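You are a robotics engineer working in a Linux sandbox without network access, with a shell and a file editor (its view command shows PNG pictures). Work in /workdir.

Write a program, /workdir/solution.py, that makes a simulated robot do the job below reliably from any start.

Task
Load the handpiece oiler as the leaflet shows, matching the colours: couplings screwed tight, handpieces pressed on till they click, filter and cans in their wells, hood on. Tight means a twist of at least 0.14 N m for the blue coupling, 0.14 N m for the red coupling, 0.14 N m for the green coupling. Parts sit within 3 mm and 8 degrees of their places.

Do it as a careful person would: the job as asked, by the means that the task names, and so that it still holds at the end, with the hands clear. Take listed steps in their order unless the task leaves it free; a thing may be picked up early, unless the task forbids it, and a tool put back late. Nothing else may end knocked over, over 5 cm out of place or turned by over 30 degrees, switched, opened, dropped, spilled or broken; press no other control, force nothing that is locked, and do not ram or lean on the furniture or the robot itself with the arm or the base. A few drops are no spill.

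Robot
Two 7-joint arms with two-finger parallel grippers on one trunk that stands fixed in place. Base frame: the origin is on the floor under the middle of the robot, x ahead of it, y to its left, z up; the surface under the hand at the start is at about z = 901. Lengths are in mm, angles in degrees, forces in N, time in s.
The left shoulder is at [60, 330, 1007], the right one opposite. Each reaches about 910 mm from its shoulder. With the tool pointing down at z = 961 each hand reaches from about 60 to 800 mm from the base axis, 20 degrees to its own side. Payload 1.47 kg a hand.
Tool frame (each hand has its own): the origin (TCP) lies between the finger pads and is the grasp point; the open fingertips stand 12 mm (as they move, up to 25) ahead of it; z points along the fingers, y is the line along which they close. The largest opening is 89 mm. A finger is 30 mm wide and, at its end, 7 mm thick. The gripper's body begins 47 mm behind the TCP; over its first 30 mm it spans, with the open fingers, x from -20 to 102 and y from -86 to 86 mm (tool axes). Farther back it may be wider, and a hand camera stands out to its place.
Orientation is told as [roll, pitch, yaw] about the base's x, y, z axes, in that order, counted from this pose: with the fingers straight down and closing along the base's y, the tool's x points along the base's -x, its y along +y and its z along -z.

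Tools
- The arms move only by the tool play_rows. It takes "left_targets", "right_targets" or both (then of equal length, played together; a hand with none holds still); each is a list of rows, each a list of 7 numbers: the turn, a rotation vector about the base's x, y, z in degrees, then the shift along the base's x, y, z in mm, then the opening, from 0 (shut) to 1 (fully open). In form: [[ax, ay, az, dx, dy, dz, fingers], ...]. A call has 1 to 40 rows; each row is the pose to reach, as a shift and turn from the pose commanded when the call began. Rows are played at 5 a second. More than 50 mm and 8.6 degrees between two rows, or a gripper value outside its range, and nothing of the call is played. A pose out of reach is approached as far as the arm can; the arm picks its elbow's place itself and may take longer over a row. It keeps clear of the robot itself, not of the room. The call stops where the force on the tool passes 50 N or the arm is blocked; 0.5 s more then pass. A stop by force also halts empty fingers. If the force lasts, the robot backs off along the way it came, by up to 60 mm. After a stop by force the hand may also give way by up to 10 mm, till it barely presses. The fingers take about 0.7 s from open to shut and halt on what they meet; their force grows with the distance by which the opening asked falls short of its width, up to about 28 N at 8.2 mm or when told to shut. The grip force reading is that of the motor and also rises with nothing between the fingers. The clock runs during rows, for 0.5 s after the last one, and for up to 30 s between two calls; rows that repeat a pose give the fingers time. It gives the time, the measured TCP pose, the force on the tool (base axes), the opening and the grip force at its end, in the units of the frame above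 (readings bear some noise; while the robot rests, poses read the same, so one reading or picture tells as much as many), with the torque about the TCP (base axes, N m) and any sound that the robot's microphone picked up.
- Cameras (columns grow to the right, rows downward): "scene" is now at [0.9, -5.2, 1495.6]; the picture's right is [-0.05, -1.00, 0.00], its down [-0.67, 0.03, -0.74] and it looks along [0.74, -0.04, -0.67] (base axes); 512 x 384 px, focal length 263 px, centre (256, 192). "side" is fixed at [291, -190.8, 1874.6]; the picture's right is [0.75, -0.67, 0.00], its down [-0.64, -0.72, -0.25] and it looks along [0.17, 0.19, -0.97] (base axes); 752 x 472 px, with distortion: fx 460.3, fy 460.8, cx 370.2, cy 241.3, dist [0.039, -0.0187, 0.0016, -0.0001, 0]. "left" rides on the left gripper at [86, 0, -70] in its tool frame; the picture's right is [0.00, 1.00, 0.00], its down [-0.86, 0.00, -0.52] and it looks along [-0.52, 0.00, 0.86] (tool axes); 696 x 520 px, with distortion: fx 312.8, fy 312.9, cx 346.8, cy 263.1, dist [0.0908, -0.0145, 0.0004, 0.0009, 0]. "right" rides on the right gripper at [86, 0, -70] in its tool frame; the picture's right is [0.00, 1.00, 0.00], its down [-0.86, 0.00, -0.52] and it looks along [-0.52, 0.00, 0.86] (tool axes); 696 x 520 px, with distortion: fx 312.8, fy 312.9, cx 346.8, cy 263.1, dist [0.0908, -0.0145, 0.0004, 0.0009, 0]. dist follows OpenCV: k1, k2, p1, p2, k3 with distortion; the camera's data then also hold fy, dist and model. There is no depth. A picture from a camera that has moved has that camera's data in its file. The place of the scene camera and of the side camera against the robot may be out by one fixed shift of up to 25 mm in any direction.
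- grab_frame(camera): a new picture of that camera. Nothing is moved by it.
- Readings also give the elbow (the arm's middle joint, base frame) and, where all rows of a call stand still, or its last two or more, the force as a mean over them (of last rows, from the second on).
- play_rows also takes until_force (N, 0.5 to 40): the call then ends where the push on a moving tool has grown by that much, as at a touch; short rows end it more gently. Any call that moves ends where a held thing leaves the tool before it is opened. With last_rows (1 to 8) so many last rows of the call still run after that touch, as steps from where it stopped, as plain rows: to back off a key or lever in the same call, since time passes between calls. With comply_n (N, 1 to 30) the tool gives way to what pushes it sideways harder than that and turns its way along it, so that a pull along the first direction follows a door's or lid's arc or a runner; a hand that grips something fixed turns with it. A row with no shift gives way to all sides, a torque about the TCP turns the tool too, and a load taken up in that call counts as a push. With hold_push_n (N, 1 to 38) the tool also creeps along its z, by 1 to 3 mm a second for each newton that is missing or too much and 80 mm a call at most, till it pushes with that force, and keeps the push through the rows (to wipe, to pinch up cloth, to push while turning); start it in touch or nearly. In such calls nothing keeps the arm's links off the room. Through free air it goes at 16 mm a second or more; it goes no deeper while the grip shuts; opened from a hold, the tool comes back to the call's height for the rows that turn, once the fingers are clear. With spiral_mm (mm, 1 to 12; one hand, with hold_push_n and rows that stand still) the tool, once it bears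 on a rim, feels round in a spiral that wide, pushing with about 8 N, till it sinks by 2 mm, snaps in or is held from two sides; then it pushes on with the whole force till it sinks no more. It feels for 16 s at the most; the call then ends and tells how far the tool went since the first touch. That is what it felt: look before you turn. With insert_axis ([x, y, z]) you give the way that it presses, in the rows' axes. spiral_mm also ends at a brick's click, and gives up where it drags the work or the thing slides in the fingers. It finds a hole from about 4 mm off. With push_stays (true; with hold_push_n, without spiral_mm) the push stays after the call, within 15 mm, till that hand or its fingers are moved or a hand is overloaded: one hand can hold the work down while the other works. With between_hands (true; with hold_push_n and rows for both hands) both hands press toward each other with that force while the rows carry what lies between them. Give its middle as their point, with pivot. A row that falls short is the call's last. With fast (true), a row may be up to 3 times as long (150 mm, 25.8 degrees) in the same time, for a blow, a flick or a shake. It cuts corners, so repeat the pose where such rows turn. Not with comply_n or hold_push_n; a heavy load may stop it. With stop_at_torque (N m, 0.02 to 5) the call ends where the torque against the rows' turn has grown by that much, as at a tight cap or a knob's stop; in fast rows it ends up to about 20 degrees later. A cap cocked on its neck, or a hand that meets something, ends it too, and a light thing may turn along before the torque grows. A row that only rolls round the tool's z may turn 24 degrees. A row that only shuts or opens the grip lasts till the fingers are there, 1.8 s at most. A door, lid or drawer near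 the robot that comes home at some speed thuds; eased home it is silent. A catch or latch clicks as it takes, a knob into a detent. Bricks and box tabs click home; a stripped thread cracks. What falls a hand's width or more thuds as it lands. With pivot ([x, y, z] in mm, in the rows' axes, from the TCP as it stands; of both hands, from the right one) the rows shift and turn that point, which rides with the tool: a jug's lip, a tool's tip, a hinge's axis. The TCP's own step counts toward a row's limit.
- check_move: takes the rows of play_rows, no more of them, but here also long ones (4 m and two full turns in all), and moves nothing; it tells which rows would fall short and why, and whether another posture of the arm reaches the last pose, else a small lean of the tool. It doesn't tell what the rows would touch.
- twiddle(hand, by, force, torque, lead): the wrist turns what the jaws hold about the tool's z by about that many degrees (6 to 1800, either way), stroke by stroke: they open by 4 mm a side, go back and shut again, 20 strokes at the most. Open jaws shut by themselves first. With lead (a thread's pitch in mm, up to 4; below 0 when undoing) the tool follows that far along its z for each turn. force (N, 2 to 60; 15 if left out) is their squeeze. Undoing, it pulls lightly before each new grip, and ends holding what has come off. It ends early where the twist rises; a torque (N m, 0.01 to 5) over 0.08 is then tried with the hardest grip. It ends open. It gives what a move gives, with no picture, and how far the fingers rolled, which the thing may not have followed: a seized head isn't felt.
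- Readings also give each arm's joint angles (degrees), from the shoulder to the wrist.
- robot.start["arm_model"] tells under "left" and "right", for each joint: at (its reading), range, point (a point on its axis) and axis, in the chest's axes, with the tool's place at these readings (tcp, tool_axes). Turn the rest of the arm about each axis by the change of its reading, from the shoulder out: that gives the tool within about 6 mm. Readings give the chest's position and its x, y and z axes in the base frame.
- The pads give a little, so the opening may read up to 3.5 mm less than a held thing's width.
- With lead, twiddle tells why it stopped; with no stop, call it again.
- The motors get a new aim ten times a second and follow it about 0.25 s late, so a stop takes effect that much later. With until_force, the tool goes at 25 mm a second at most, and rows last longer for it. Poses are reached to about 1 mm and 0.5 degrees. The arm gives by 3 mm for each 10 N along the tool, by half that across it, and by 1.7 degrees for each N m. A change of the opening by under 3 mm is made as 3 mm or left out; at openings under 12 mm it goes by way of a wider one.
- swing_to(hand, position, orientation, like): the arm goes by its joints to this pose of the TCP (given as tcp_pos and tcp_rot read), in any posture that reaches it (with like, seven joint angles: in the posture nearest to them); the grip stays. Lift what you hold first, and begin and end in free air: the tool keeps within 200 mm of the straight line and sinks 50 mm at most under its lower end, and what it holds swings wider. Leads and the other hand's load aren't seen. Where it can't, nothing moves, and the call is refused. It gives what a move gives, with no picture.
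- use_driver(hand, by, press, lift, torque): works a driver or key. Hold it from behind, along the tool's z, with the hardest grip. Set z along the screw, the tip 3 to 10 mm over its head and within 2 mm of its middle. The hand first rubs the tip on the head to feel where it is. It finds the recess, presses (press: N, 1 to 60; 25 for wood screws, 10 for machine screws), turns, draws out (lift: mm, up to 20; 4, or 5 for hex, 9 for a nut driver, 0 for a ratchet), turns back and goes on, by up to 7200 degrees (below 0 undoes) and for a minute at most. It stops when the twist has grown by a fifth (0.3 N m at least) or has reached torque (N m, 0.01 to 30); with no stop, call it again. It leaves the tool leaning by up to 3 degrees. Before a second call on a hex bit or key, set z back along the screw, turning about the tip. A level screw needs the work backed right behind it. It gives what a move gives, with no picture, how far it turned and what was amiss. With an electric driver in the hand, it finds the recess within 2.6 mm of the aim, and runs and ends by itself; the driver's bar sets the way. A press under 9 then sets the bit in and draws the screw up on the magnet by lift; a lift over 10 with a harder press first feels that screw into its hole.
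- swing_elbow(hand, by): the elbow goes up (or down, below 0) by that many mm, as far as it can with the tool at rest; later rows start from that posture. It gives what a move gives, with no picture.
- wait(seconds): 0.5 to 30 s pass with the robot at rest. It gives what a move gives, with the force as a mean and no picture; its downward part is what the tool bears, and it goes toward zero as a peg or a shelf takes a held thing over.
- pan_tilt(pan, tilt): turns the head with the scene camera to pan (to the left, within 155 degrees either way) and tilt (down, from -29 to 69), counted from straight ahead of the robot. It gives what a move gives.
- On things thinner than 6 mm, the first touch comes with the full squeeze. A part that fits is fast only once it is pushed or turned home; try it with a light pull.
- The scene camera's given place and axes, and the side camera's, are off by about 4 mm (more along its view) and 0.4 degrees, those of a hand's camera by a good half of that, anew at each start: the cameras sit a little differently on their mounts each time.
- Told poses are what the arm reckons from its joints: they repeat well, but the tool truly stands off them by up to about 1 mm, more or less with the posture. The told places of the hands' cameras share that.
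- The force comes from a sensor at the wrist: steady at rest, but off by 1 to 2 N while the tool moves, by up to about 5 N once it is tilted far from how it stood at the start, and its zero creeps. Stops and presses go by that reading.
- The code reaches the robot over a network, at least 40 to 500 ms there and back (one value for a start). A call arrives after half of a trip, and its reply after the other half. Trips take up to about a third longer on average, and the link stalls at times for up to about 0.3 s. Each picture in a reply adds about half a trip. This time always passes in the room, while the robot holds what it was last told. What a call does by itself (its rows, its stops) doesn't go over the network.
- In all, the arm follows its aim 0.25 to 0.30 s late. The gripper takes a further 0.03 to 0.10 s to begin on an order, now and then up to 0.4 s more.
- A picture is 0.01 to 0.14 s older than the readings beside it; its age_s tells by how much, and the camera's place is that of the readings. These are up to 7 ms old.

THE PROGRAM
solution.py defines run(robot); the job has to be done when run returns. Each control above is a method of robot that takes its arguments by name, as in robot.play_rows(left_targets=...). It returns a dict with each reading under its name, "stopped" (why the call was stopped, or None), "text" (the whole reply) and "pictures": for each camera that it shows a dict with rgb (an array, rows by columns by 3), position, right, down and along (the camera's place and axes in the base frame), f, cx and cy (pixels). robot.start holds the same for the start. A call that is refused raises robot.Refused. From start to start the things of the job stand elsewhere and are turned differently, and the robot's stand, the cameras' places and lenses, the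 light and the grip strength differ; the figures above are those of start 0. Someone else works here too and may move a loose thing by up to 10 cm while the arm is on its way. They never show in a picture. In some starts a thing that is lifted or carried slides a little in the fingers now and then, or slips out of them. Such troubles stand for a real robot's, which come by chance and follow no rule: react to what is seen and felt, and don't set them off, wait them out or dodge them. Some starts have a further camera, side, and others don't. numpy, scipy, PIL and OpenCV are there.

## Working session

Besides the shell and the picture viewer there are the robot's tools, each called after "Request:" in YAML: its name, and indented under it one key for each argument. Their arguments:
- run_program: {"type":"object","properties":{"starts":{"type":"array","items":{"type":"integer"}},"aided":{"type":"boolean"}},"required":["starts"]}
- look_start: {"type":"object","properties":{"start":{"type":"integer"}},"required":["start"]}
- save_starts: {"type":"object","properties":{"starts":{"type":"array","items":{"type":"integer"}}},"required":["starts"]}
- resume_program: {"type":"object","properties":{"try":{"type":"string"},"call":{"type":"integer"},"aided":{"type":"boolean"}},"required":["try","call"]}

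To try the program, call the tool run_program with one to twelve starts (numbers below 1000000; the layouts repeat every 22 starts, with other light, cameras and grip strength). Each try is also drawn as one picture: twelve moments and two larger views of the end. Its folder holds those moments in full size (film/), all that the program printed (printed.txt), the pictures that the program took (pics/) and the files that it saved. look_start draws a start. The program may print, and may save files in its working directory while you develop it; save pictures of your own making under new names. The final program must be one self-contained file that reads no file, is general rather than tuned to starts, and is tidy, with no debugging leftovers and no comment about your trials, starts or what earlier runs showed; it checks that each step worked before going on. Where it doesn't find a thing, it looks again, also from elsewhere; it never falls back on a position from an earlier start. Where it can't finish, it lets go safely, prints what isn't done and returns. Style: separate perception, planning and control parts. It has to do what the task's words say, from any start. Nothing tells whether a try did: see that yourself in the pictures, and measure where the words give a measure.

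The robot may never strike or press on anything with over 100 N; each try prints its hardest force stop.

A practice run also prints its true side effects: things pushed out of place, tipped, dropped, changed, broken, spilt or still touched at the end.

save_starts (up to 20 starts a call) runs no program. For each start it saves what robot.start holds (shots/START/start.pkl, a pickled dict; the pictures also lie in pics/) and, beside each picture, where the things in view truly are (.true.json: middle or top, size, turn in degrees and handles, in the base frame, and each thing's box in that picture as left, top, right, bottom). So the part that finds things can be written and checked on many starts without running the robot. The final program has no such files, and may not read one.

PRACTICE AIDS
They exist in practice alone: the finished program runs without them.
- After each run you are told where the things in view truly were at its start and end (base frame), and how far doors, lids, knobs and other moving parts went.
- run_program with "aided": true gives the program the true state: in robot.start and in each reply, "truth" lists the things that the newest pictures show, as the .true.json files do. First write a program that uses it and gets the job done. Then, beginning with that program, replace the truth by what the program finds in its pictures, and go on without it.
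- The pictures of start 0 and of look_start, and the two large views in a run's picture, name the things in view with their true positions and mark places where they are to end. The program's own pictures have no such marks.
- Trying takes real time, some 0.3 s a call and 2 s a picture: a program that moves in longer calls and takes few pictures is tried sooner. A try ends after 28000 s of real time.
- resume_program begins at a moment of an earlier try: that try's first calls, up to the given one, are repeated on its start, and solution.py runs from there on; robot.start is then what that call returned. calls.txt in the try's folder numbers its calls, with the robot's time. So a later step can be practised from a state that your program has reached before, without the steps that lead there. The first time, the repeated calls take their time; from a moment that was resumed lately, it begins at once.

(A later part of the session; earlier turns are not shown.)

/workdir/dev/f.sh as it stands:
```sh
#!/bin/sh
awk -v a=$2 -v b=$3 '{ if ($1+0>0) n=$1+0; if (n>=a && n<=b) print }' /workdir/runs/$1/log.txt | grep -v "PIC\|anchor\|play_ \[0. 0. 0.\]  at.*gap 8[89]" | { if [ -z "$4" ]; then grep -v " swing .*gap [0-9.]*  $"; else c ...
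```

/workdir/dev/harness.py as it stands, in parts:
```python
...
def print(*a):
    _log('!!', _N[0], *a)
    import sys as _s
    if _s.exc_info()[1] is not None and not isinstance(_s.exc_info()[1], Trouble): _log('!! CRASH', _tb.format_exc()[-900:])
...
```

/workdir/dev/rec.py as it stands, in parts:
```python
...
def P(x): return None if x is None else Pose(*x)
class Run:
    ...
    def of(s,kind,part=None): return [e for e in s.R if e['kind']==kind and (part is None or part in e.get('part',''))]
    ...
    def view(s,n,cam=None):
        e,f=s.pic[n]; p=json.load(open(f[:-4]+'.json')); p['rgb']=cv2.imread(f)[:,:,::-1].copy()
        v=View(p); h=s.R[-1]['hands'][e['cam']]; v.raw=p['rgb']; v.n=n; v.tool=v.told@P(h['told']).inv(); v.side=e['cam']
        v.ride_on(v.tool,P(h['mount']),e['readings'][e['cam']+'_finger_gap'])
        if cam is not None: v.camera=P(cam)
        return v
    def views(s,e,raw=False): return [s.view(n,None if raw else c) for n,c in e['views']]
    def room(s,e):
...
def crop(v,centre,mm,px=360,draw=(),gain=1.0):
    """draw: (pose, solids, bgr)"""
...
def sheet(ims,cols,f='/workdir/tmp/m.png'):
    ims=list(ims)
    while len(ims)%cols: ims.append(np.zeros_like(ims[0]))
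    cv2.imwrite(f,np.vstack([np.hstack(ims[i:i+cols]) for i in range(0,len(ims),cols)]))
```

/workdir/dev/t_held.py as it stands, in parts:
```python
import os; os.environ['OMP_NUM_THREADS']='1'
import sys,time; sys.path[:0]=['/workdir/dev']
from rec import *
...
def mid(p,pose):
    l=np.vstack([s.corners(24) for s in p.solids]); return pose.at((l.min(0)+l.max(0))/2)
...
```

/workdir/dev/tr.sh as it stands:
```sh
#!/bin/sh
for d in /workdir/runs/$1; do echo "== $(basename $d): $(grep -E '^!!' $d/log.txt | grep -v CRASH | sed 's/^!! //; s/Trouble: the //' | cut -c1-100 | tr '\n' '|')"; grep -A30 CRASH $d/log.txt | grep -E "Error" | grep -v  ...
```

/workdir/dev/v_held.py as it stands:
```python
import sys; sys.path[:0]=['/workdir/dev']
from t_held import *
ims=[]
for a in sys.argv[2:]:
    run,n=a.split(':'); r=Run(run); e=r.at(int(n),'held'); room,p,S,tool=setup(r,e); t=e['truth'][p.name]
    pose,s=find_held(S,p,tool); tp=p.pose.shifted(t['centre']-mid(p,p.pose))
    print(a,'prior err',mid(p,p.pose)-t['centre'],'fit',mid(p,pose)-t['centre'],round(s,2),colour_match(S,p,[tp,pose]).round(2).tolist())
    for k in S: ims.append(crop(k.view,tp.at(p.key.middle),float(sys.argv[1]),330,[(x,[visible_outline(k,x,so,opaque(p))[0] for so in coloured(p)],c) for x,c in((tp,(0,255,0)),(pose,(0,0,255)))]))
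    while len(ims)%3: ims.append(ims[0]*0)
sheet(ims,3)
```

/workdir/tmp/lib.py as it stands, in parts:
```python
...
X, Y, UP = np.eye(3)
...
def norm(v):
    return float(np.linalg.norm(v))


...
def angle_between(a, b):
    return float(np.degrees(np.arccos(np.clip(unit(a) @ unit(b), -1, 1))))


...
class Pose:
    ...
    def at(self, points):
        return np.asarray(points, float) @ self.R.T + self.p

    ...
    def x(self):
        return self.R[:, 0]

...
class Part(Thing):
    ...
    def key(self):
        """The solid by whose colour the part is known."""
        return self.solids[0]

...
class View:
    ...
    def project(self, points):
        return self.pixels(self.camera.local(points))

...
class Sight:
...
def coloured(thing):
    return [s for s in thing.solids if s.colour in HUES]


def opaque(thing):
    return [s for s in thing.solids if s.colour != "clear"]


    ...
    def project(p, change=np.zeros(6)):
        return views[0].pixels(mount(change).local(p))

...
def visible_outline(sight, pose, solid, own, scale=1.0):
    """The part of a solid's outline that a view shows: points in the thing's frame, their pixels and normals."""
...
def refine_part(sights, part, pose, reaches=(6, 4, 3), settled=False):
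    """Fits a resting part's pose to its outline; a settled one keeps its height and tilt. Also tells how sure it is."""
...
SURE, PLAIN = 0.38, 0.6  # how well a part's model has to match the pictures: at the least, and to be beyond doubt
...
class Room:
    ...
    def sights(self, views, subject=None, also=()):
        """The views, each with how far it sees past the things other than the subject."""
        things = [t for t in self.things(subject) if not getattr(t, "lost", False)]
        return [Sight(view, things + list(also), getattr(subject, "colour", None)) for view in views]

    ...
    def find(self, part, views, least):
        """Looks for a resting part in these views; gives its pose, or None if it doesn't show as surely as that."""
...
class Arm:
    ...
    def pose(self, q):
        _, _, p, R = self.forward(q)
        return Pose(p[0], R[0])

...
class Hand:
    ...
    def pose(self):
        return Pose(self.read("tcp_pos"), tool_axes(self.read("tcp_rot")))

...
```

```bash
cd /workdir && sh dev/tr.sh '017_*' && grep -n "50 N\|blocked\|force on the" runs/017_start56/log.txt runs/017_start64/log.txt | cut -c1-330; cat runs/017_start64/printed.txt | head
```

```text
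== 017_start46: 55 fingers met something on their way to the blue coupling.|103 fingers met something on their way to the blue coupling.|153 fingers met something on their way to the blue coupling.|200 fingers met something on their way to the blue coupling.|1015 The oiler is loaded.|1015 calls 1015 sim 2141 s real 2781 s cpu 298 done 10|
== 017_start47: 691 cleaner can slipped out of the fingers.|859 The oiler is loaded.|859 calls 859 sim 1784 s real 2544 s cpu 208 done 10|
== 017_start53: 128 red coupling slipped out of the fingers.|776 The oiler is loaded.|776 calls 776 sim 1532 s real 2137 s cpu 184 done 10|
== 017_start55: 763 right arm fell short of its goal (None).|843 The oiler is loaded.|843 calls 843 sim 1717 s real 2390 s cpu 197 done 10|
== 017_start56: 729 left arm fell short of its goal (stopped (left hand): the force on the tool passed its limit at |770 splash hood isn't where it was.|819 splash hood slipped out of the fingers.|929 The oiler is loaded.|929 calls 929 sim 1839 s real 2572 s cpu 205 done 10|
== 017_start57: 686 The oiler is loaded.|686 calls 686 sim 1300 s real 1833 s cpu 142 done 10|
== 017_start58: 728 The oiler is loaded.|728 calls 728 sim 1467 s real 2079 s cpu 172 done 10|
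== 017_start59: 652 green handpiece doesn't sit right.|903 The oiler is loaded.|903 calls 903 sim 1768 s real 2387 s cpu 211 done 10|
== 017_start62: 765 The oiler is loaded.|765 calls 765 sim 1646 s real 2243 s cpu 176 done 10|
== 017_start63: 737 The oiler is loaded.|737 calls 737 sim 1546 s real 2143 s cpu 168 done 10|
== 017_start64: 92 blue coupling doesn't go into its place.|138 fingers met something at the blue coupling.|180 fingers met something at the blue coupling.|222 fingers met something at the blue coupling.|264 fingers met something at the blue coupling.|952 left arm fell short of its goal (stopped (left hand): the force on the tool passed its limit at |954 Not loaded: splash hood.|954 calls 954 sim 1810 s real 2586 s cpu 248 done 9|
== 017_start66: 595 mist filter isn't where it was.|637 mist filter isn't where it was.|873 The oiler is loaded.|873 calls 873 sim 1754 s real 2430 s cpu 211 done 10|
```

```bash
cd /workdir && sh dev/f.sh 017_start64 925 954 all; echo; sh dev/f.sh 017_start56 712 732 all; grep "fell short" runs/017_start56/log.txt runs/017_start64/log.txt | cut -c1-400
```

```text
925 1755 r swing at [500.1 46.8 1070.9] q [42 -2 10 120 -74 45 101] gap 88.3 
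 find_held oil can sure 0.69 slid [2.4 -0. -1.2] 0.5 foot [668.4 130.7 981.5] tilt 0.4 az 155 yaw -25.1 seatoff [1.6 -0.8 38.5] | TRUE(929) err [1.1 -0.1 0.1] tilt 0 yaw -155
930 1758 l play_ [-1.1 0.4 -1. ] uf8 at [668.1 130.0 1073.3] F [0.4 -0.5 -0.8] gap 45.3 
931 1766 l play_ [0. 0. -40.5] uf4 at [668.2 129.3 1038.1] F [0.1 -0.3 1.0] gap 45.3 STOP
932 1767 l play_ [0. 0. 0.] at [668.3 129.3 1038.1] F [0.4 -0.1 0.8] gap 63.5 
933 1770 r swing at [526.1 -295.8 1230.9] q [12 -25 7 118 -48 61 64] gap 88.3 
934 1772 r swing at [300.6 -519.1 1200.1] q [-38 -36 -1 112 0 93 -3] gap 88.3 
935 1774 l play_ [-4.8 4. 71.4] at [663.1 133.9 1109.9] F [0.1 -0.5 0.3] gap 63.5 
936 1776 l swing at [624.7 127.3 1162.4] q [22 24 1 55 -8 93 -43] gap 63.5 
937 1777 l swing at [589.7 116.3 1146.0] q [34 33 2 46 -31 110 -78] gap 63.5 
941 1782 l swing at [631.2 201.9 1145.3] q [14 -1 1 100 -9 52 -161] gap 88.3 
 find_seated sure 0.65
 find oil can foot [665.4 131.7 944.3] tilt 0.9 az -3 yaw -25.1 seatoff [-1.4 0.4 1.4] | TRUE(943) err [0.3 0.6 -0. ] tilt 0 yaw -155
 load DONE oil can
====== 943 splash hood
944 1786 l swing at [600.3 253.5 1115.0] q [10 16 -2 73 0 92 -157] gap 88.3 
947 1790 l swing at [695.9 390.9 1142.5] q [-15 30 -3 55 30 89 -75] gap 88.3 
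 find_part sure 0.59
 find splash hood foot [519.2 228.1 995.2] tilt 97.8 az 5 yaw 5.0 | TRUE(949) err [-84.7 -40.1 2.6] tilt 0 yaw 5
 next_move splash hood: l lean 7 cam -174 open 65 -> l lean 0 cam -44 open 65 seat False merit 1.7
950 1801 l play_ [0. 0. 0.] at [695.8 390.6 1143.0] F [0.1 -0.3 0.7] gap 65.7 
951 1804 l swing at [660.4 243.2 1148.0] q [6 35 4 38 -1 103 -166] gap 65.7 
952 1805 l swing at [672.1 242.8 1080.1] q [6 41 4 39 -2 103 -166] gap 70.4 stopped (left hand): the force on the tool passed its limit at 98 N (the readings are from after the stop); th {'stops so fa
!! 952 Trouble: the left arm fell short of its goal (stopped (left hand): the force on the tool passed its limit at 98 N (the readings are from after the stop); the commanded pose is now the measured 
953 1808 l swing at [521.2 450.7 1199.6] q [-14 3 -1 76 0 98 -85] gap 69.8 {'stops so far': '1 the hardest at 98 N'}
954 1810 l swing at [299.8 520.1 1199.6] q [-40 -36 0 112 1 93 -4] gap 69.8 {'stops so far': '1 the hardest at 98 N'}
!! 954 Not loaded: splash hood.
!! 954 calls 954 sim 1810 s real 2586 s cpu 248 done 9

712 1468 r swing at [299.6 -520.4 1200.1] q [-37 -36 -2 112 0 93 -3] gap 88.8 
713 1469 l play_ [-10.9 4. 66. ] at [675.7 23.8 1090.5] F [0.0 0.6 0.5] gap 58.8 
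714 1472 l swing at [624.8 54.2 1134.2] q [16 24 -1 64 29 83 104] gap 58.8 
718 1478 l swing at [612.5 48.4 1103.1] q [25 28 4 59 -2 88 4] gap 88.8 
719 1481 l swing at [618.4 39.1 1134.5] q [39 31 -1 53 -30 92 -98] gap 88.8 
 find_seated sure 0.62
 find oil can foot [694.9 16.5 935.7] tilt 0.6 az -1 yaw -5.1 seatoff [-0.4 -0.1 1.4] | TRUE(721) err [0.5 -0.5 -1.1] tilt 0 yaw -9
 load DONE oil can
====== 721 splash hood
722 1486 l swing at [676.3 145.6 1132.0] q [18 28 2 56 -10 84 -145] gap 88.8 
725 1492 l swing at [775.3 152.5 1135.0] q [14 34 -1 53 1 62 -1] gap 88.8 
 find splash hood foot [560.5 170.6 950.1] tilt 103.3 az -5 yaw -4.7 | TRUE(727) err [-109.5 3. -38.3] tilt 0 yaw -5
 next_move splash hood: l lean 6 cam -4 open 61 -> l lean 19 cam -135 open 61 seat False merit 2.3
728 1502 l play_ [0. 0. 0.] at [775.3 152.4 1135.1] F [-0.5 0.8 1.0] gap 60.8 
729 1503 l swing at [721.0 161.9 1048.7] q [16 31 -2 66 0 68 7] gap 63.2 stopped (left hand): the force on the tool passed its limit at 71 N (the readings are from after the stop); th {'stops so far':
!! 729 Trouble: the left arm fell short of its goal (stopped (left hand): the force on the tool passed its limit at 71 N (the readings are from after the stop); the commanded pose is now the measured 
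730 1505 l swing at [553.2 439.3 1172.9] q [-7 -2 -5 90 0 80 2] gap 62.4 {'stops so far': '1 the hardest at 71 N'}
731 1507 l swing at [299.7 520.3 1199.7] q [-37 -36 -1 113 0 93 -3] gap 62.4 {'stops so far': '1 the hardest at 71 N'}
732 1509 l swing at [400.3 324.5 1169.7] q [1 -60 0 148 -2 47 2] gap 62.4 {'stops so far': '1 the hardest at 71 N'}
runs/017_start56/log.txt:!! 729 Trouble: the left arm fell short of its goal (stopped (left hand): the force on the tool passed its limit at 71 N (the readings are from after the stop); the commanded pose is now the measured one).
runs/017_start64/log.txt:!! 952 Trouble: the left arm fell short of its goal (stopped (left hand): the force on the tool passed its limit at 98 N (the readings are from after the stop); the commanded pose is now the measured one).
```

```bash
cd /workdir && cat > dev/v_find.py <<'E'
import sys; sys.path[:0]=['/workdir/dev']
from t_held import *
ims=[]
for a in sys.argv[2:]:
    run,n,name=a.split(':'); r=Run(run); e=[x for x in r.of('find',name) if x['n']<=int(n)][-1]; room=r.room(e); p=room.P[e['part']]; t=e['truth'][p.name]
    V=r.views(e); pose=room.find(p,V,SURE); S=room.sights(V,p); old=p.pose
    print(a,e['n'],'lost',p.lost,'old',old and (mid(p,old)-t['centre'],refine_part(S,p,old)[1].round(2)),'fit',pose and (mid(p,pose)-t['centre'],round(angle_between(pose.z,UP))),t['tilt'],[ (k.view.camera.p-t['centre']).round() for k in S][:4])
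    c=old.at(p.key.middle) if old and norm(mid(p,old)-t['centre'])<15 else np.array(t['centre'])
    S=[k for k in S if (k.view.project(c)>0).all() and (k.view.project(c)<k.view.size).all()]
    for k in S[:4]: ims.append(crop(k.view,c,float(sys.argv[1]),330,[(x,[visible_outline(k,x,so,opaque(p))[0] for so in coloured(p)],c) for x,c in((old,(0,255,0)),(pose,(0,0,255))) if x]))
sheet(ims,4)
E
python3 dev/v_find.py 60 017_start64:949:hood 017_start56:727:hood 017_start56:770:hood 017_start66:595:filter 017_start66:637:filter 017_start59:652:green
```

```text
017_start64:949:hood 949 lost False old (array([ 0.4,  0.5, -1. ]), np.float64(0.57)) fit (array([-0.8, -0.5, -1. ]), 0) 0 [array([-163.,  -44.,  208.]), array([ 34.,  85., 268.])]
017_start56:727:hood 727 lost False old (array([ 1.2,  0.8, -3. ]), np.float64(0.7)) fit (array([-109.5,    3. ,  -38.3]), 103) 0 [array([-160.,  -43.,  204.]), array([ 75., -19., 266.])]
017_start56:770:hood 770 lost False old (array([-70.5, -58. , -38.3]), np.float64(-0.01)) fit None 0 [array([ 22.,  18., 149.]), array([ -51., -180.,  129.])]
017_start66:595:filter 588 lost False old (array([-0.1,  0.3, -0.6]), np.float64(0.83)) fit (array([-0.3,  0.8, -0.6]), 0) 0 [array([ 80.,  36., 222.]), array([ -29., -158.,  169.])]
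017_start66:637:filter 637 lost False old (array([ 0.7, 80.8, 11.4]), np.float64(-0.0)) fit None 90 [array([ 52., 151., 234.]), array([ 83., -62., 177.])]
017_start59:652:green 652 lost False old (array([ 0.3, -1.1,  1.5]), np.float64(0.49)) fit (array([-0.2, -0.3,  0.4]), 0) 0 [array([  46., -165.,  143.]), array([166.,  44., 143.]), array([ 60.,  15., 254.]), array([-108.,   53.,  225.])]
```

View /workdir/tmp/m.png

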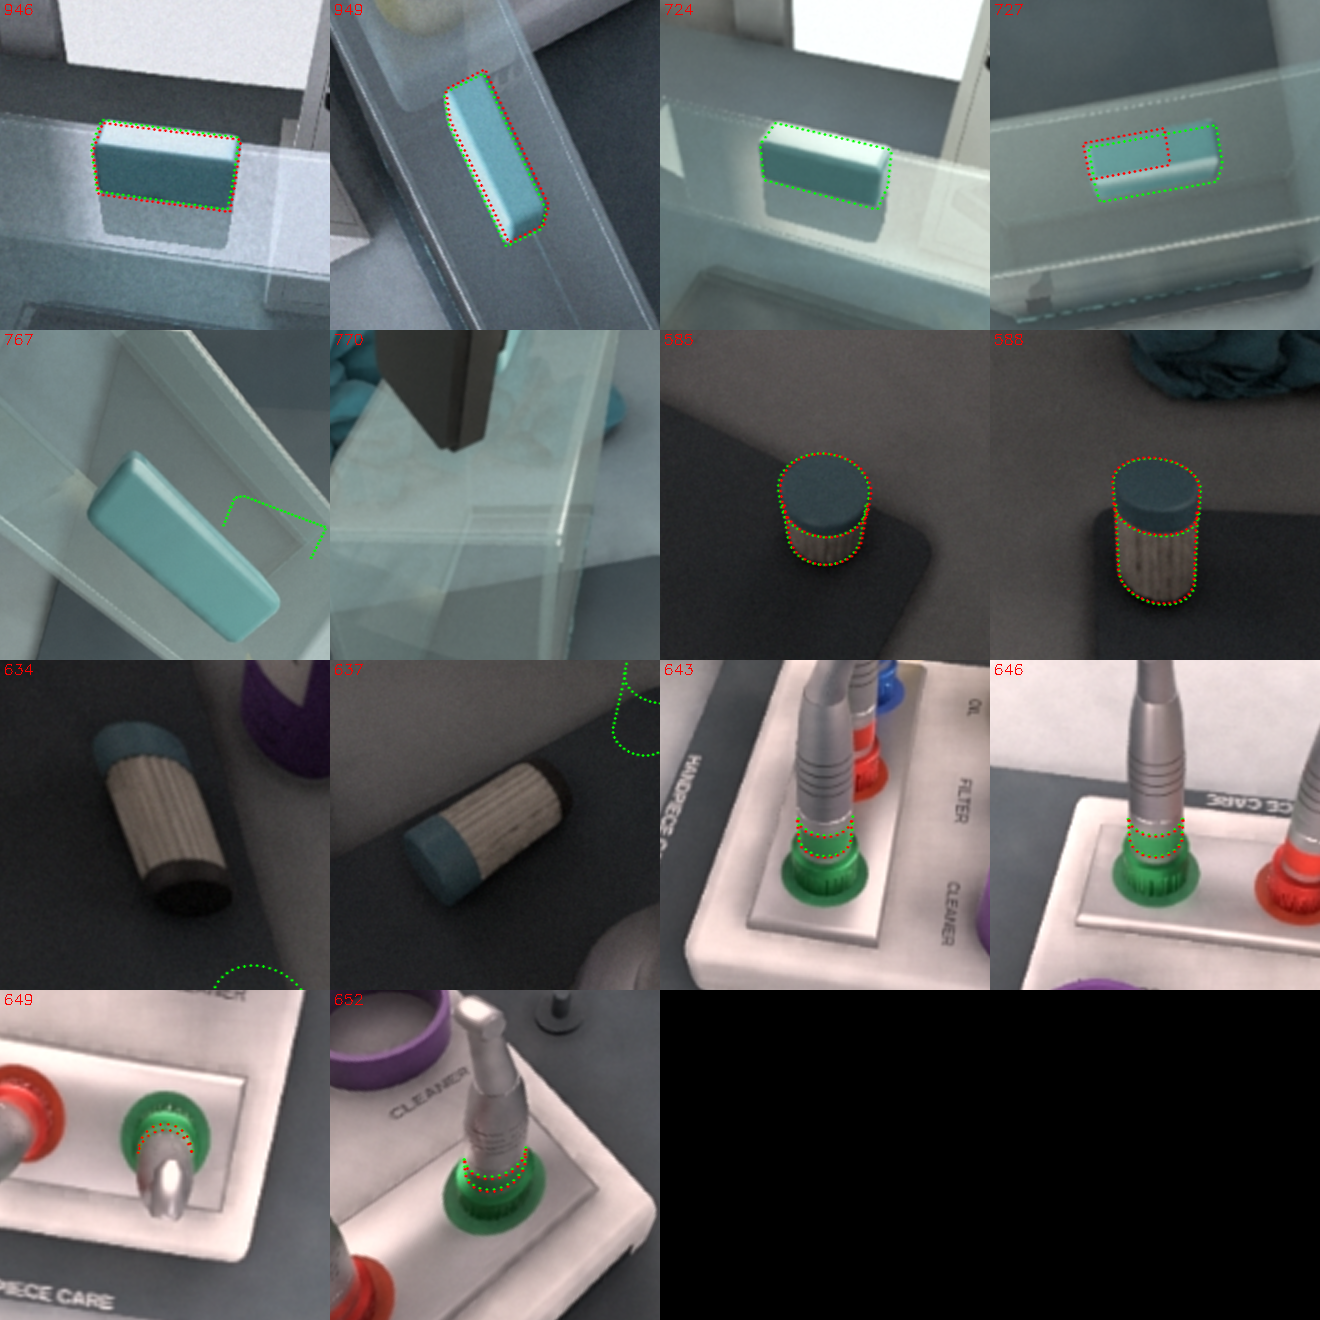

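```bash
cd /workdir && sh dev/f.sh 017_start66 582 640 all | grep -v "find [brgos][a-z]* [ch]" | awk '!/swing/ || $1<600'; echo; sh dev/f.sh 017_start46 40 58 all;  echo; sh dev/f.sh 017_start64 36 140 | grep -v "find [rgosmc][a-z]* [chf]\|find blue h"
```

```text
582 1204 r swing at [300.5 -518.9 1200.4] q [-38 -36 -1 112 0 93 -3] gap 88.8 
583 1208 l swing at [522.1 272.9 1088.9] q [8 -2 -1 100 0 83 -23] gap 88.8 
586 1212 l swing at [457.7 139.5 1087.1] q [33 12 4 83 -20 108 -40] gap 88.8 
 find mist filter foot [514.7 195.8 908.5] tilt 0.0 az 0 yaw -0.0 | TRUE(588) err [-0.3 0.8 -0.6] tilt 0 yaw -87
 next_move mist filter: r lean 9 cam 44 open 43 -> r lean 9 cam 25 open 43 seat True merit 2.1
589 1219 l swing at [299.8 520.4 1199.4] q [-38 -36 -1 112 0 93 -3] gap 88.8 
590 1221 r play_ [0. 0. 0.] at [300.5 -519.7 1200.1] F [0.5 0.1 0.2] gap 43.2 
591 1226 r swing at [568.1 -161.5 1243.8] q [13 1 5 77 -1 81 2] gap 43.2 
592 1228 r swing at [509.3 189.1 1022.3] q [49 38 1 58 -1 75 5] gap 43.6 
 shift_of None foot [514.7 195.8 908.5] tilt 0.0 az 0 yaw -0.0 | TRUE(594) err [0.7 80.8 11.4] tilt 90 yaw -91
595 1231 r play_ [0. 0. 0.] at [508.0 190.4 1021.4] F [0.3 -0.1 -0.1] gap 43.2 
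!! 595 Trouble: the mist filter isn't where it was.
596 1234 r swing at [443.3 114.7 1150.3] q [48 17 2 68 -1 85 5] gap 43.2 
597 1235 r swing at [505.2 -289.9 1206.4] q [5 -9 0 90 0 89 0] gap 43.2 
598 1237 r swing at [299.3 -519.8 1199.7] q [-37 -36 -1 112 0 93 -3] gap 43.2 
599 1239 l swing at [402.9 337.8 1169.7] q [-2 -59 0 147 2 47 -2] gap 88.8 
 find_oiler (array([603.1 -65.7 908.5]) -4.5 np.float64(0.929))
 find_part sure 0.13
 find_part sure 0.01
 find mist filter None
 find cleaner can foot [447. 62.4 900.8] tilt 0.0 az 0 yaw -0.0 | TRUE(630) err [0. 0.4 -0.8] tilt 0 yaw -95
====== 630 mist filter
 find_part sure 0.00
 find_part sure 0.00
 find mist filter None
 find_part sure 0.00
 find_part sure 0.00
 find mist filter None
!! 637 Trouble: the mist filter isn't where it was.

41 94 l swing at [761.9 328.9 1133.2] q [3 14 -4 92 1 28 0] gap 88.7 
 find mist filter foot [748.9 344.3 892.6] tilt 0.0 az 0 yaw 0.0 | TRUE(43) err [-0.1 1.3 0.5] tilt 0 yaw -154
====== 43 blue coupling
44 99 l swing at [523.8 15.2 1018.0] q [22 -3 12 124 -3 29 7] gap 88.7 
47 106 l swing at [416.0 -7.9 983.7] q [41 4 2 110 0 67 -106] gap 88.7 
 find blue coupling foot [490.3 27.7 912.7] tilt 90.0 az 72 yaw -108.2 | TRUE(49) err [1.6 -0.2 0.7] tilt 90 yaw 163
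 next_move blue coupling: l lean 0 cam -108 open 40 -> l lean 0 cam -45 open 40 seat False merit 2.0
50 117 l play_ [0. 0. 0.] at [416.0 -7.9 984.1] F [0.1 -0.5 0.7] gap 40.9 
51 118 l swing at [493.4 36.3 994.1] q [37 9 -3 101 0 70 -74] gap 40.9 
 shift_of [-0.1 0. 0. ] foot [490.2 27.8 912.7] tilt 90.0 az 72 yaw -108.2 | TRUE(53) err [1.5 -0.2 0.7] tilt 90 yaw 163
54 124 l play_ [-0.1 0. -60.1] uf4 at [492.6 34.9 949.4] F [-0.1 -0.1 0.1] gap 40.9 STOP
55 126 l play_ [-0. -0. 45.3] at [492.5 35.5 994.9] F [-0.1 0.1 0.1] gap 40.9 
!! 55 Trouble: the fingers met something on their way to the blue coupling.
56 128 l swing at [489.7 345.0 1121.6] q [0 -13 -2 106 0 82 -39] gap 40.9 
57 130 l swing at [299.9 518.6 1199.0] q [-37 -36 -1 113 0 93 -3] gap 40.9 
58 133 l swing at [405.9 329.2 1170.3] q [0 -59 0 147 0 46 0] gap 40.9 

 find blue coupling foot [548.6 -186.1 916.3] tilt 90.0 az -85 yaw 94.6 | TRUE(39) err [-0.9 -0.5 -1.7] tilt 90 yaw 56
 next_move blue coupling: r lean 19 cam 94 open 43 -> r lean 70 cam -160 open 43 seat True merit 1.0
40 68 r play_ [0. 0. 0.] at [488.6 -133.1 989.9] F [0.5 0.3 0.1] gap 43.7 
 shift_of [0.8 -0.4 0. ] foot [549.4 -186.5 916.3] tilt 90.0 az -85 yaw 94.6 | TRUE(43) err [-0.1 -0.9 -1.7] tilt 90 yaw 56
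44 74 r play_ [0. 9.1 -54.2] uf4 at [551.6 -210.0 932.6] F [0.5 0.0 0.5] gap 43.7 
45 75 r play_ [0. 0. 0.] at [551.1 -211.0 933.9] F [0.4 -0.1 1.3] gap 27.3 
46 77 r play_ [0. 0. 45.] at [551.5 -210.6 978.4] F [0.6 0.1 -0.3] gap 27.3 
49 86 r play_ [0. 0. -26.] uf4 at [557.3 110.9 997.2] F [0.2 -0.1 -0.1] gap 27.3 
 find_held blue coupling sure 0.66 slid [-1. 0.4 -3.1] 0.0 foot [571.6 115.7 974.7] tilt 0.3 az 125 yaw -160.4 seatoff [-1.4 -1.5 24.3] | TRUE(59) err [0.5 -1.2 2.2] tilt 0 yaw -66
60 101 r play_ [1.3 1.5 -1.7] uf8 at [558.5 113.0 995.8] F [0.3 -0.4 -0.5] gap 27.3 
61 104 r play_ [0. 0. -22.] uf4 at [558.8 112.6 986.6] F [0.7 0.1 0.9] gap 27.3 STOP
62 113 r play_ [0. 0. 0.] SPIRAL at [558.5 111.1 981.5] F [0.8 -0.3 1.2] gap 26.7 STOP
63 114 r play_ [-0. 2. 14.2] at [558.4 113.2 995.3] F [0.6 -0.1 -0.1] gap 26.7 
 find_held blue coupling sure 0.67 slid [-0.4 0.6 -0. ] 0.0 foot [572.9 118.7 972.7] tilt 0.2 az -75 yaw -160.2 seatoff [0.2 1.4 22.3] | TRUE(72) err [1. -0.4 3.2] tilt 0 yaw -62
73 126 r play_ [-0.1 -1.3 0.3] uf8 at [558.5 112.1 995.4] F [0.5 0.0 -0.2] gap 26.7 
74 129 r play_ [0. 0. -22.] uf4 at [558.7 110.9 982.1] F [1.0 -0.5 -0.1] gap 26.7 STOP
75 146 r play_ [0. 0. 0.] SPIRAL at [558.0 111.5 980.9] F [4.8 -3.3 3.7] gap 26.7 {'': [-0.5 0.6 -0.8]}
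76 147 r play_ [0. 0. 2.3] at [557.9 111.7 981.0] F [6.9 -0.6 0.0] gap 26.7 
77 148 r play_ [0.4 0.1 15. ] at [553.6 115.2 994.5] F [0.4 0.2 -0.3] gap 26.7 
 find_held blue coupling sure 0.67 slid [-0.3 0.5 0.5] 0.0 foot [568.6 120.5 971.9] tilt 0.1 az 30 yaw -159.9 seatoff [-3.9 3.6 21.5] | TRUE(86) err [1.7 -0.5 2.4] tilt 0 yaw -59
87 160 r play_ [4.2 -3.3 1. ] uf8 at [557.7 111.6 995.8] F [0.7 -0.1 -0.1] gap 26.7 
88 163 r play_ [0. 0. -22.] uf4 at [558.4 110.8 981.6] F [0.5 -0.3 0.0] gap 26.7 STOP
89 168 r play_ [0. 0. 0.] SPIRAL at [558.2 110.8 981.3] F [0.6 -0.4 0.9] gap 26.7 STOP
90 169 r play_ [-0.4 1.1 14.2] at [557.8 111.9 995.2] F [0.6 0.0 0.0] gap 26.7 
92 173 r play_ [0. 0. 45.] at [557.3 112.6 1040.3] F [0.7 -0.4 -0.4] gap 26.7 
!! 92 Trouble: the blue coupling doesn't go into its place.
93 177 r play_ [0. 0. -145.3] uf4 at [557.3 113.1 986.0] F [0.2 -0.4 1.0] gap 26.7 STOP
94 178 r play_ [0. 0. 0.] at [557.3 113.0 986.0] F [0.5 -0.1 0.1] gap 46.8 
95 180 r play_ [-39.4 -14.5 60. ] at [517.5 98.3 1045.7] F [0.5 -0.2 0.1] gap 46.8 
 find_oiler (array([617.7 59.7 902.7]) 4.7 np.float64(1.054))
 find_seated sure 0.45
 find blue coupling foot [572. 118.1 950.3] tilt 0.0 az 148 yaw -160.2 seatoff [-0.7 0.8 0. ] | TRUE(130) err [11. -7.9 -5.3] tilt 41 yaw -51
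====== 130 blue coupling
132 240 l play_ [0. 0. 0.] at [299.9 519.9 1199.9] F [0.0 -0.4 0.4] gap 40.9 
137 248 l play_ [-2.1 -0.1 -44.4] uf8 at [572.1 117.8 1012.3] F [0.0 0.2 1.2] gap 41.2 STOP
138 249 l play_ [0. 0. 13.7] at [571.8 117.2 1026.2] F [0.0 -0.2 0.4] gap 40.9 
!! 138 Trouble: the fingers met something at the blue coupling.
```

```bash
cd /workdir && grep -h "spiral_mm" runs/01[567]_*/log.txt | sed -E 's/.*gap [0-9.]+ //' | cut -c1-230 | sort | uniq -c | sort -rn | head -30; grep -E "^(54|102|152|199) " runs/017_start46/log.txt | cut -c1-330; grep next_move runs/017_start46/log.txt | head -7; python3 dev/v_held.py 40 017_start64:59 017_start64:72; cp tmp/m.png tmp/m1.png; cat > tmp/a.py <<'E'
import sys; sys.path[:0]=['/workdir/dev']
from rec import *
r=Run('017_start46'); a=[crop(r.view(n),np.array([492,35,912.]),70,330) for n in (46,49,53)]
cv2.imwrite('tmp/m.png',np.vstack([cv2.imread('tmp/m1.png'),np.hstack(a)]))
E
python3 tmp/a.py
```

```text
      1 stopped in row 2 (right hand): it sank and bears again, or is held from two sides; the commanded pose is now t {'the right tool went since the first touch': [3.4, -3.2, -5.9]}
      1 stopped in row 2 (right hand): it sank and bears again, or is held from two sides; the commanded pose is now t {'the right tool went since the first touch': [1.5, 0.0, -4.5]}
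      1 stopped in row 2 (right hand): it sank and bears again, or is held from two sides; the commanded pose is now t {'the right tool went since the first touch': [0.1, -0.3, -8.7]}
      1 stopped in row 2 (right hand): it sank and bears again, or is held from two sides; the commanded pose is now t {'the right tool went since the first touch': [-2.6, 3.3, -13.4]}
      1 stopped in row 2 (right hand): it sank and bears again, or is held from two sides; the commanded pose is now t {'the right tool went since the first touch': [-1.7, -1.6, -6.0]}
      1 stopped in row 2 (right hand): it sank and bears again, or is held from two sides; the commanded pose is now t {'the right tool went since the first touch': [-1.0, -1.1, -0.2]}
      1 stopped in row 2 (right hand): it sank and bears again, or is held from two sides; the commanded pose is now t {'the right tool went since the first touch': [-0.5, 0.2, -5.3]}
      1 stopped in row 2 (right hand): it sank and bears again, or is held from two sides; the commanded pose is now t {'the right tool went since the first touch': [-0.3, -1.8, -4.9]}
      1 stopped in row 2 (right hand): it sank and bears again, or is held from two sides; the commanded pose is now t {'the right tool went since the first touch': [-0.2, 0.0, -0.2]}
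      1 stopped in row 2 (right hand): it sank and bears again, or is held from two sides; the commanded pose is now t {'the right tool went since the first touch': [-0.2, -3.1, -5.9]}
      1 stopped in row 2 (right hand): it sank and bears again, or is held from two sides; the commanded pose is now t {'the right tool went since the first touch': [-0.2, -0.1, -4.8]}
      1 stopped in row 2 (left hand): it sank and bears again, or is held from two sides; the commanded pose is now th {'the left tool went since the first touch': [3.6, -0.3, -7.6], 'stops so far': '1, the hardest at 71 N'}
      1 stopped in row 2 (left hand): it sank and bears again, or is held from two sides; the commanded pose is now th {'the left tool went since the first touch': [3.1, 1.0, -8.2]}
      1 stopped in row 2 (left hand): it sank and bears again, or is held from two sides; the commanded pose is now th {'the left tool went since the first touch': [2.6, 0.9, -7.7]}
      1 stopped in row 2 (left hand): it sank and bears again, or is held from two sides; the commanded pose is now th {'the left tool went since the first touch': [2.3, 2.6, -7.2]}
      1 stopped in row 2 (left hand): it sank and bears again, or is held from two sides; the commanded pose is now th {'the left tool went since the first touch': [2.0, 0.7, -8.0]}
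      1 stopped in row 2 (left hand): it sank and bears again, or is held from two sides; the commanded pose is now th {'the left tool went since the first touch': [0.4, 0.0, -10.1]}
      1 stopped in row 2 (left hand): it sank and bears again, or is held from two sides; the commanded pose is now th {'the left tool went since the first touch': [0.3, -0.7, -9.9]}
      1 stopped in row 2 (left hand): it sank and bears again, or is held from two sides; the commanded pose is now th {'the left tool went since the first touch': [0.2, 0.3, -10.2]}
      1 stopped in row 2 (left hand): it sank and bears again, or is held from two sides; the commanded pose is now th {'the left tool went since the first touch': [0.1, 0.0, -9.6]}
      1 stopped in row 2 (left hand): it sank and bears again, or is held from two sides; the commanded pose is now th {'the left tool went since the first touch': [-3.8, -0.1, -7.1]}
      1 stopped in row 2 (left hand): it sank and bears again, or is held from two sides; the commanded pose is now th {'the left tool went since the first touch': [-1.1, -3.8, -6.8]}
      1 stopped in row 2 (left hand): it sank and bears again, or is held from two sides; the commanded pose is now th {'the left tool went since the first touch': [-0.4, -0.3, -3.1]}
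      1 stopped in row 2 (left hand): it sank and bears again, or is held from two sides; the commanded pose is now th {'the left tool went since the first touch': [-0.2, -0.1, -8.8]}
      1  {'the right tool went since the first touch': [0.6, 0.3, 0.0]}
      1  {'the right tool went since the first touch': [0.2, -0.8, -1.2]}
      1  {'the right tool went since the first touch': [-1.6, 0.6, -0.5]}
      1  {'the right tool went since the first touch': [-1.1, 0.9, -2.0]}
      1  {'the right tool went since the first touch': [-0.6, 1.7, -0.1]}
      1  {'the right tool went since the first touch': [-0.5, 0.6, -0.8]}
54 124 l play_ [ -0.1   0.  -60.1] {'until_force': 4.0} at [492.6, 34.9, 949.4] [-0.2, -0.1, 71.8] F [-0.1, -0.1, 0.1] [0.0, -0.04, -0.01] gap 40.9 stopped in row 14 (left hand): the force on the tool changed by as much as was asked; the commanded pose now l 
102 216 l play_ [ -0.9  -5.2 -54.8] {'until_force': 4.0} at [494.0, 49.7, 953.1] [0.1, -9.9, -105.4] F [-0.5, -0.5, 0.4] [0.06, -0.05, 0.0] gap 41.2 stopped in row 10 (left hand): the force on the tool changed by as much as was asked; the commanded pose now l 
152 308 r play_ [ -1.   -3.3 -55.1] {'until_force': 4.0} at [492.5, 47.9, 950.4] [0.2, -10.0, -105.8] F [-1.3, -0.7, 0.6] [0.02, -0.01, -0.01] gap 41.2 stopped in row 11 (right hand): the force on the tool changed by as much as was asked; the commanded pose now  
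199 396 l play_ [ -0.8  -5.9 -54.8] {'until_force': 4.0} at [494.0, 48.7, 953.1] [0.1, -10.1, -106.1] F [0.1, -0.1, 0.2] [-0.01, -0.02, -0.01] gap 41.2 stopped in row 11 (left hand): the force on the tool changed by as much as was asked; the commanded pose now l 
    next_move blue coupling: l lean 0 cam -108 open 40 -> l lean 0 cam -45 open 40 seat False merit 2.0 (6.9s)
    next_move blue coupling: l lean 9 cam 74 open 40 -> l lean 80 cam 33 open 40 seat True merit 1.2 (1.2s)
    next_move blue coupling: r lean 9 cam 74 open 40 -> r lean 80 cam 18 open 40 seat True merit 1.1 (1.2s)
    next_move blue coupling: l lean 10 cam 73 open 40 -> l lean 80 cam 33 open 40 seat True merit 1.3 (1.2s)
    next_move blue coupling: r lean 9 cam 70 open 40 -> r lean 80 cam 18 open 40 seat True merit 1.2 (1.2s)
    next_move red coupling: r lean 0 cam -41 open 49 -> r lean 0 cam 44 open 49 seat False merit 2.2 (1.9s)
    next_move red coupling: r lean 9 cam 133 open 40 -> r lean 80 cam -11 open 40 seat True merit 1.3 (1.1s)
017_start64:59 prior err [ 3.1 -0.8  0.2] fit [ 0.5 -1.2  2.2] 0.66 [0.7, 0.83]
017_start64:72 prior err [ 1.1 -1.   2.7] fit [ 1.  -0.4  3.2] 0.67 [0.67, 0.83]
```

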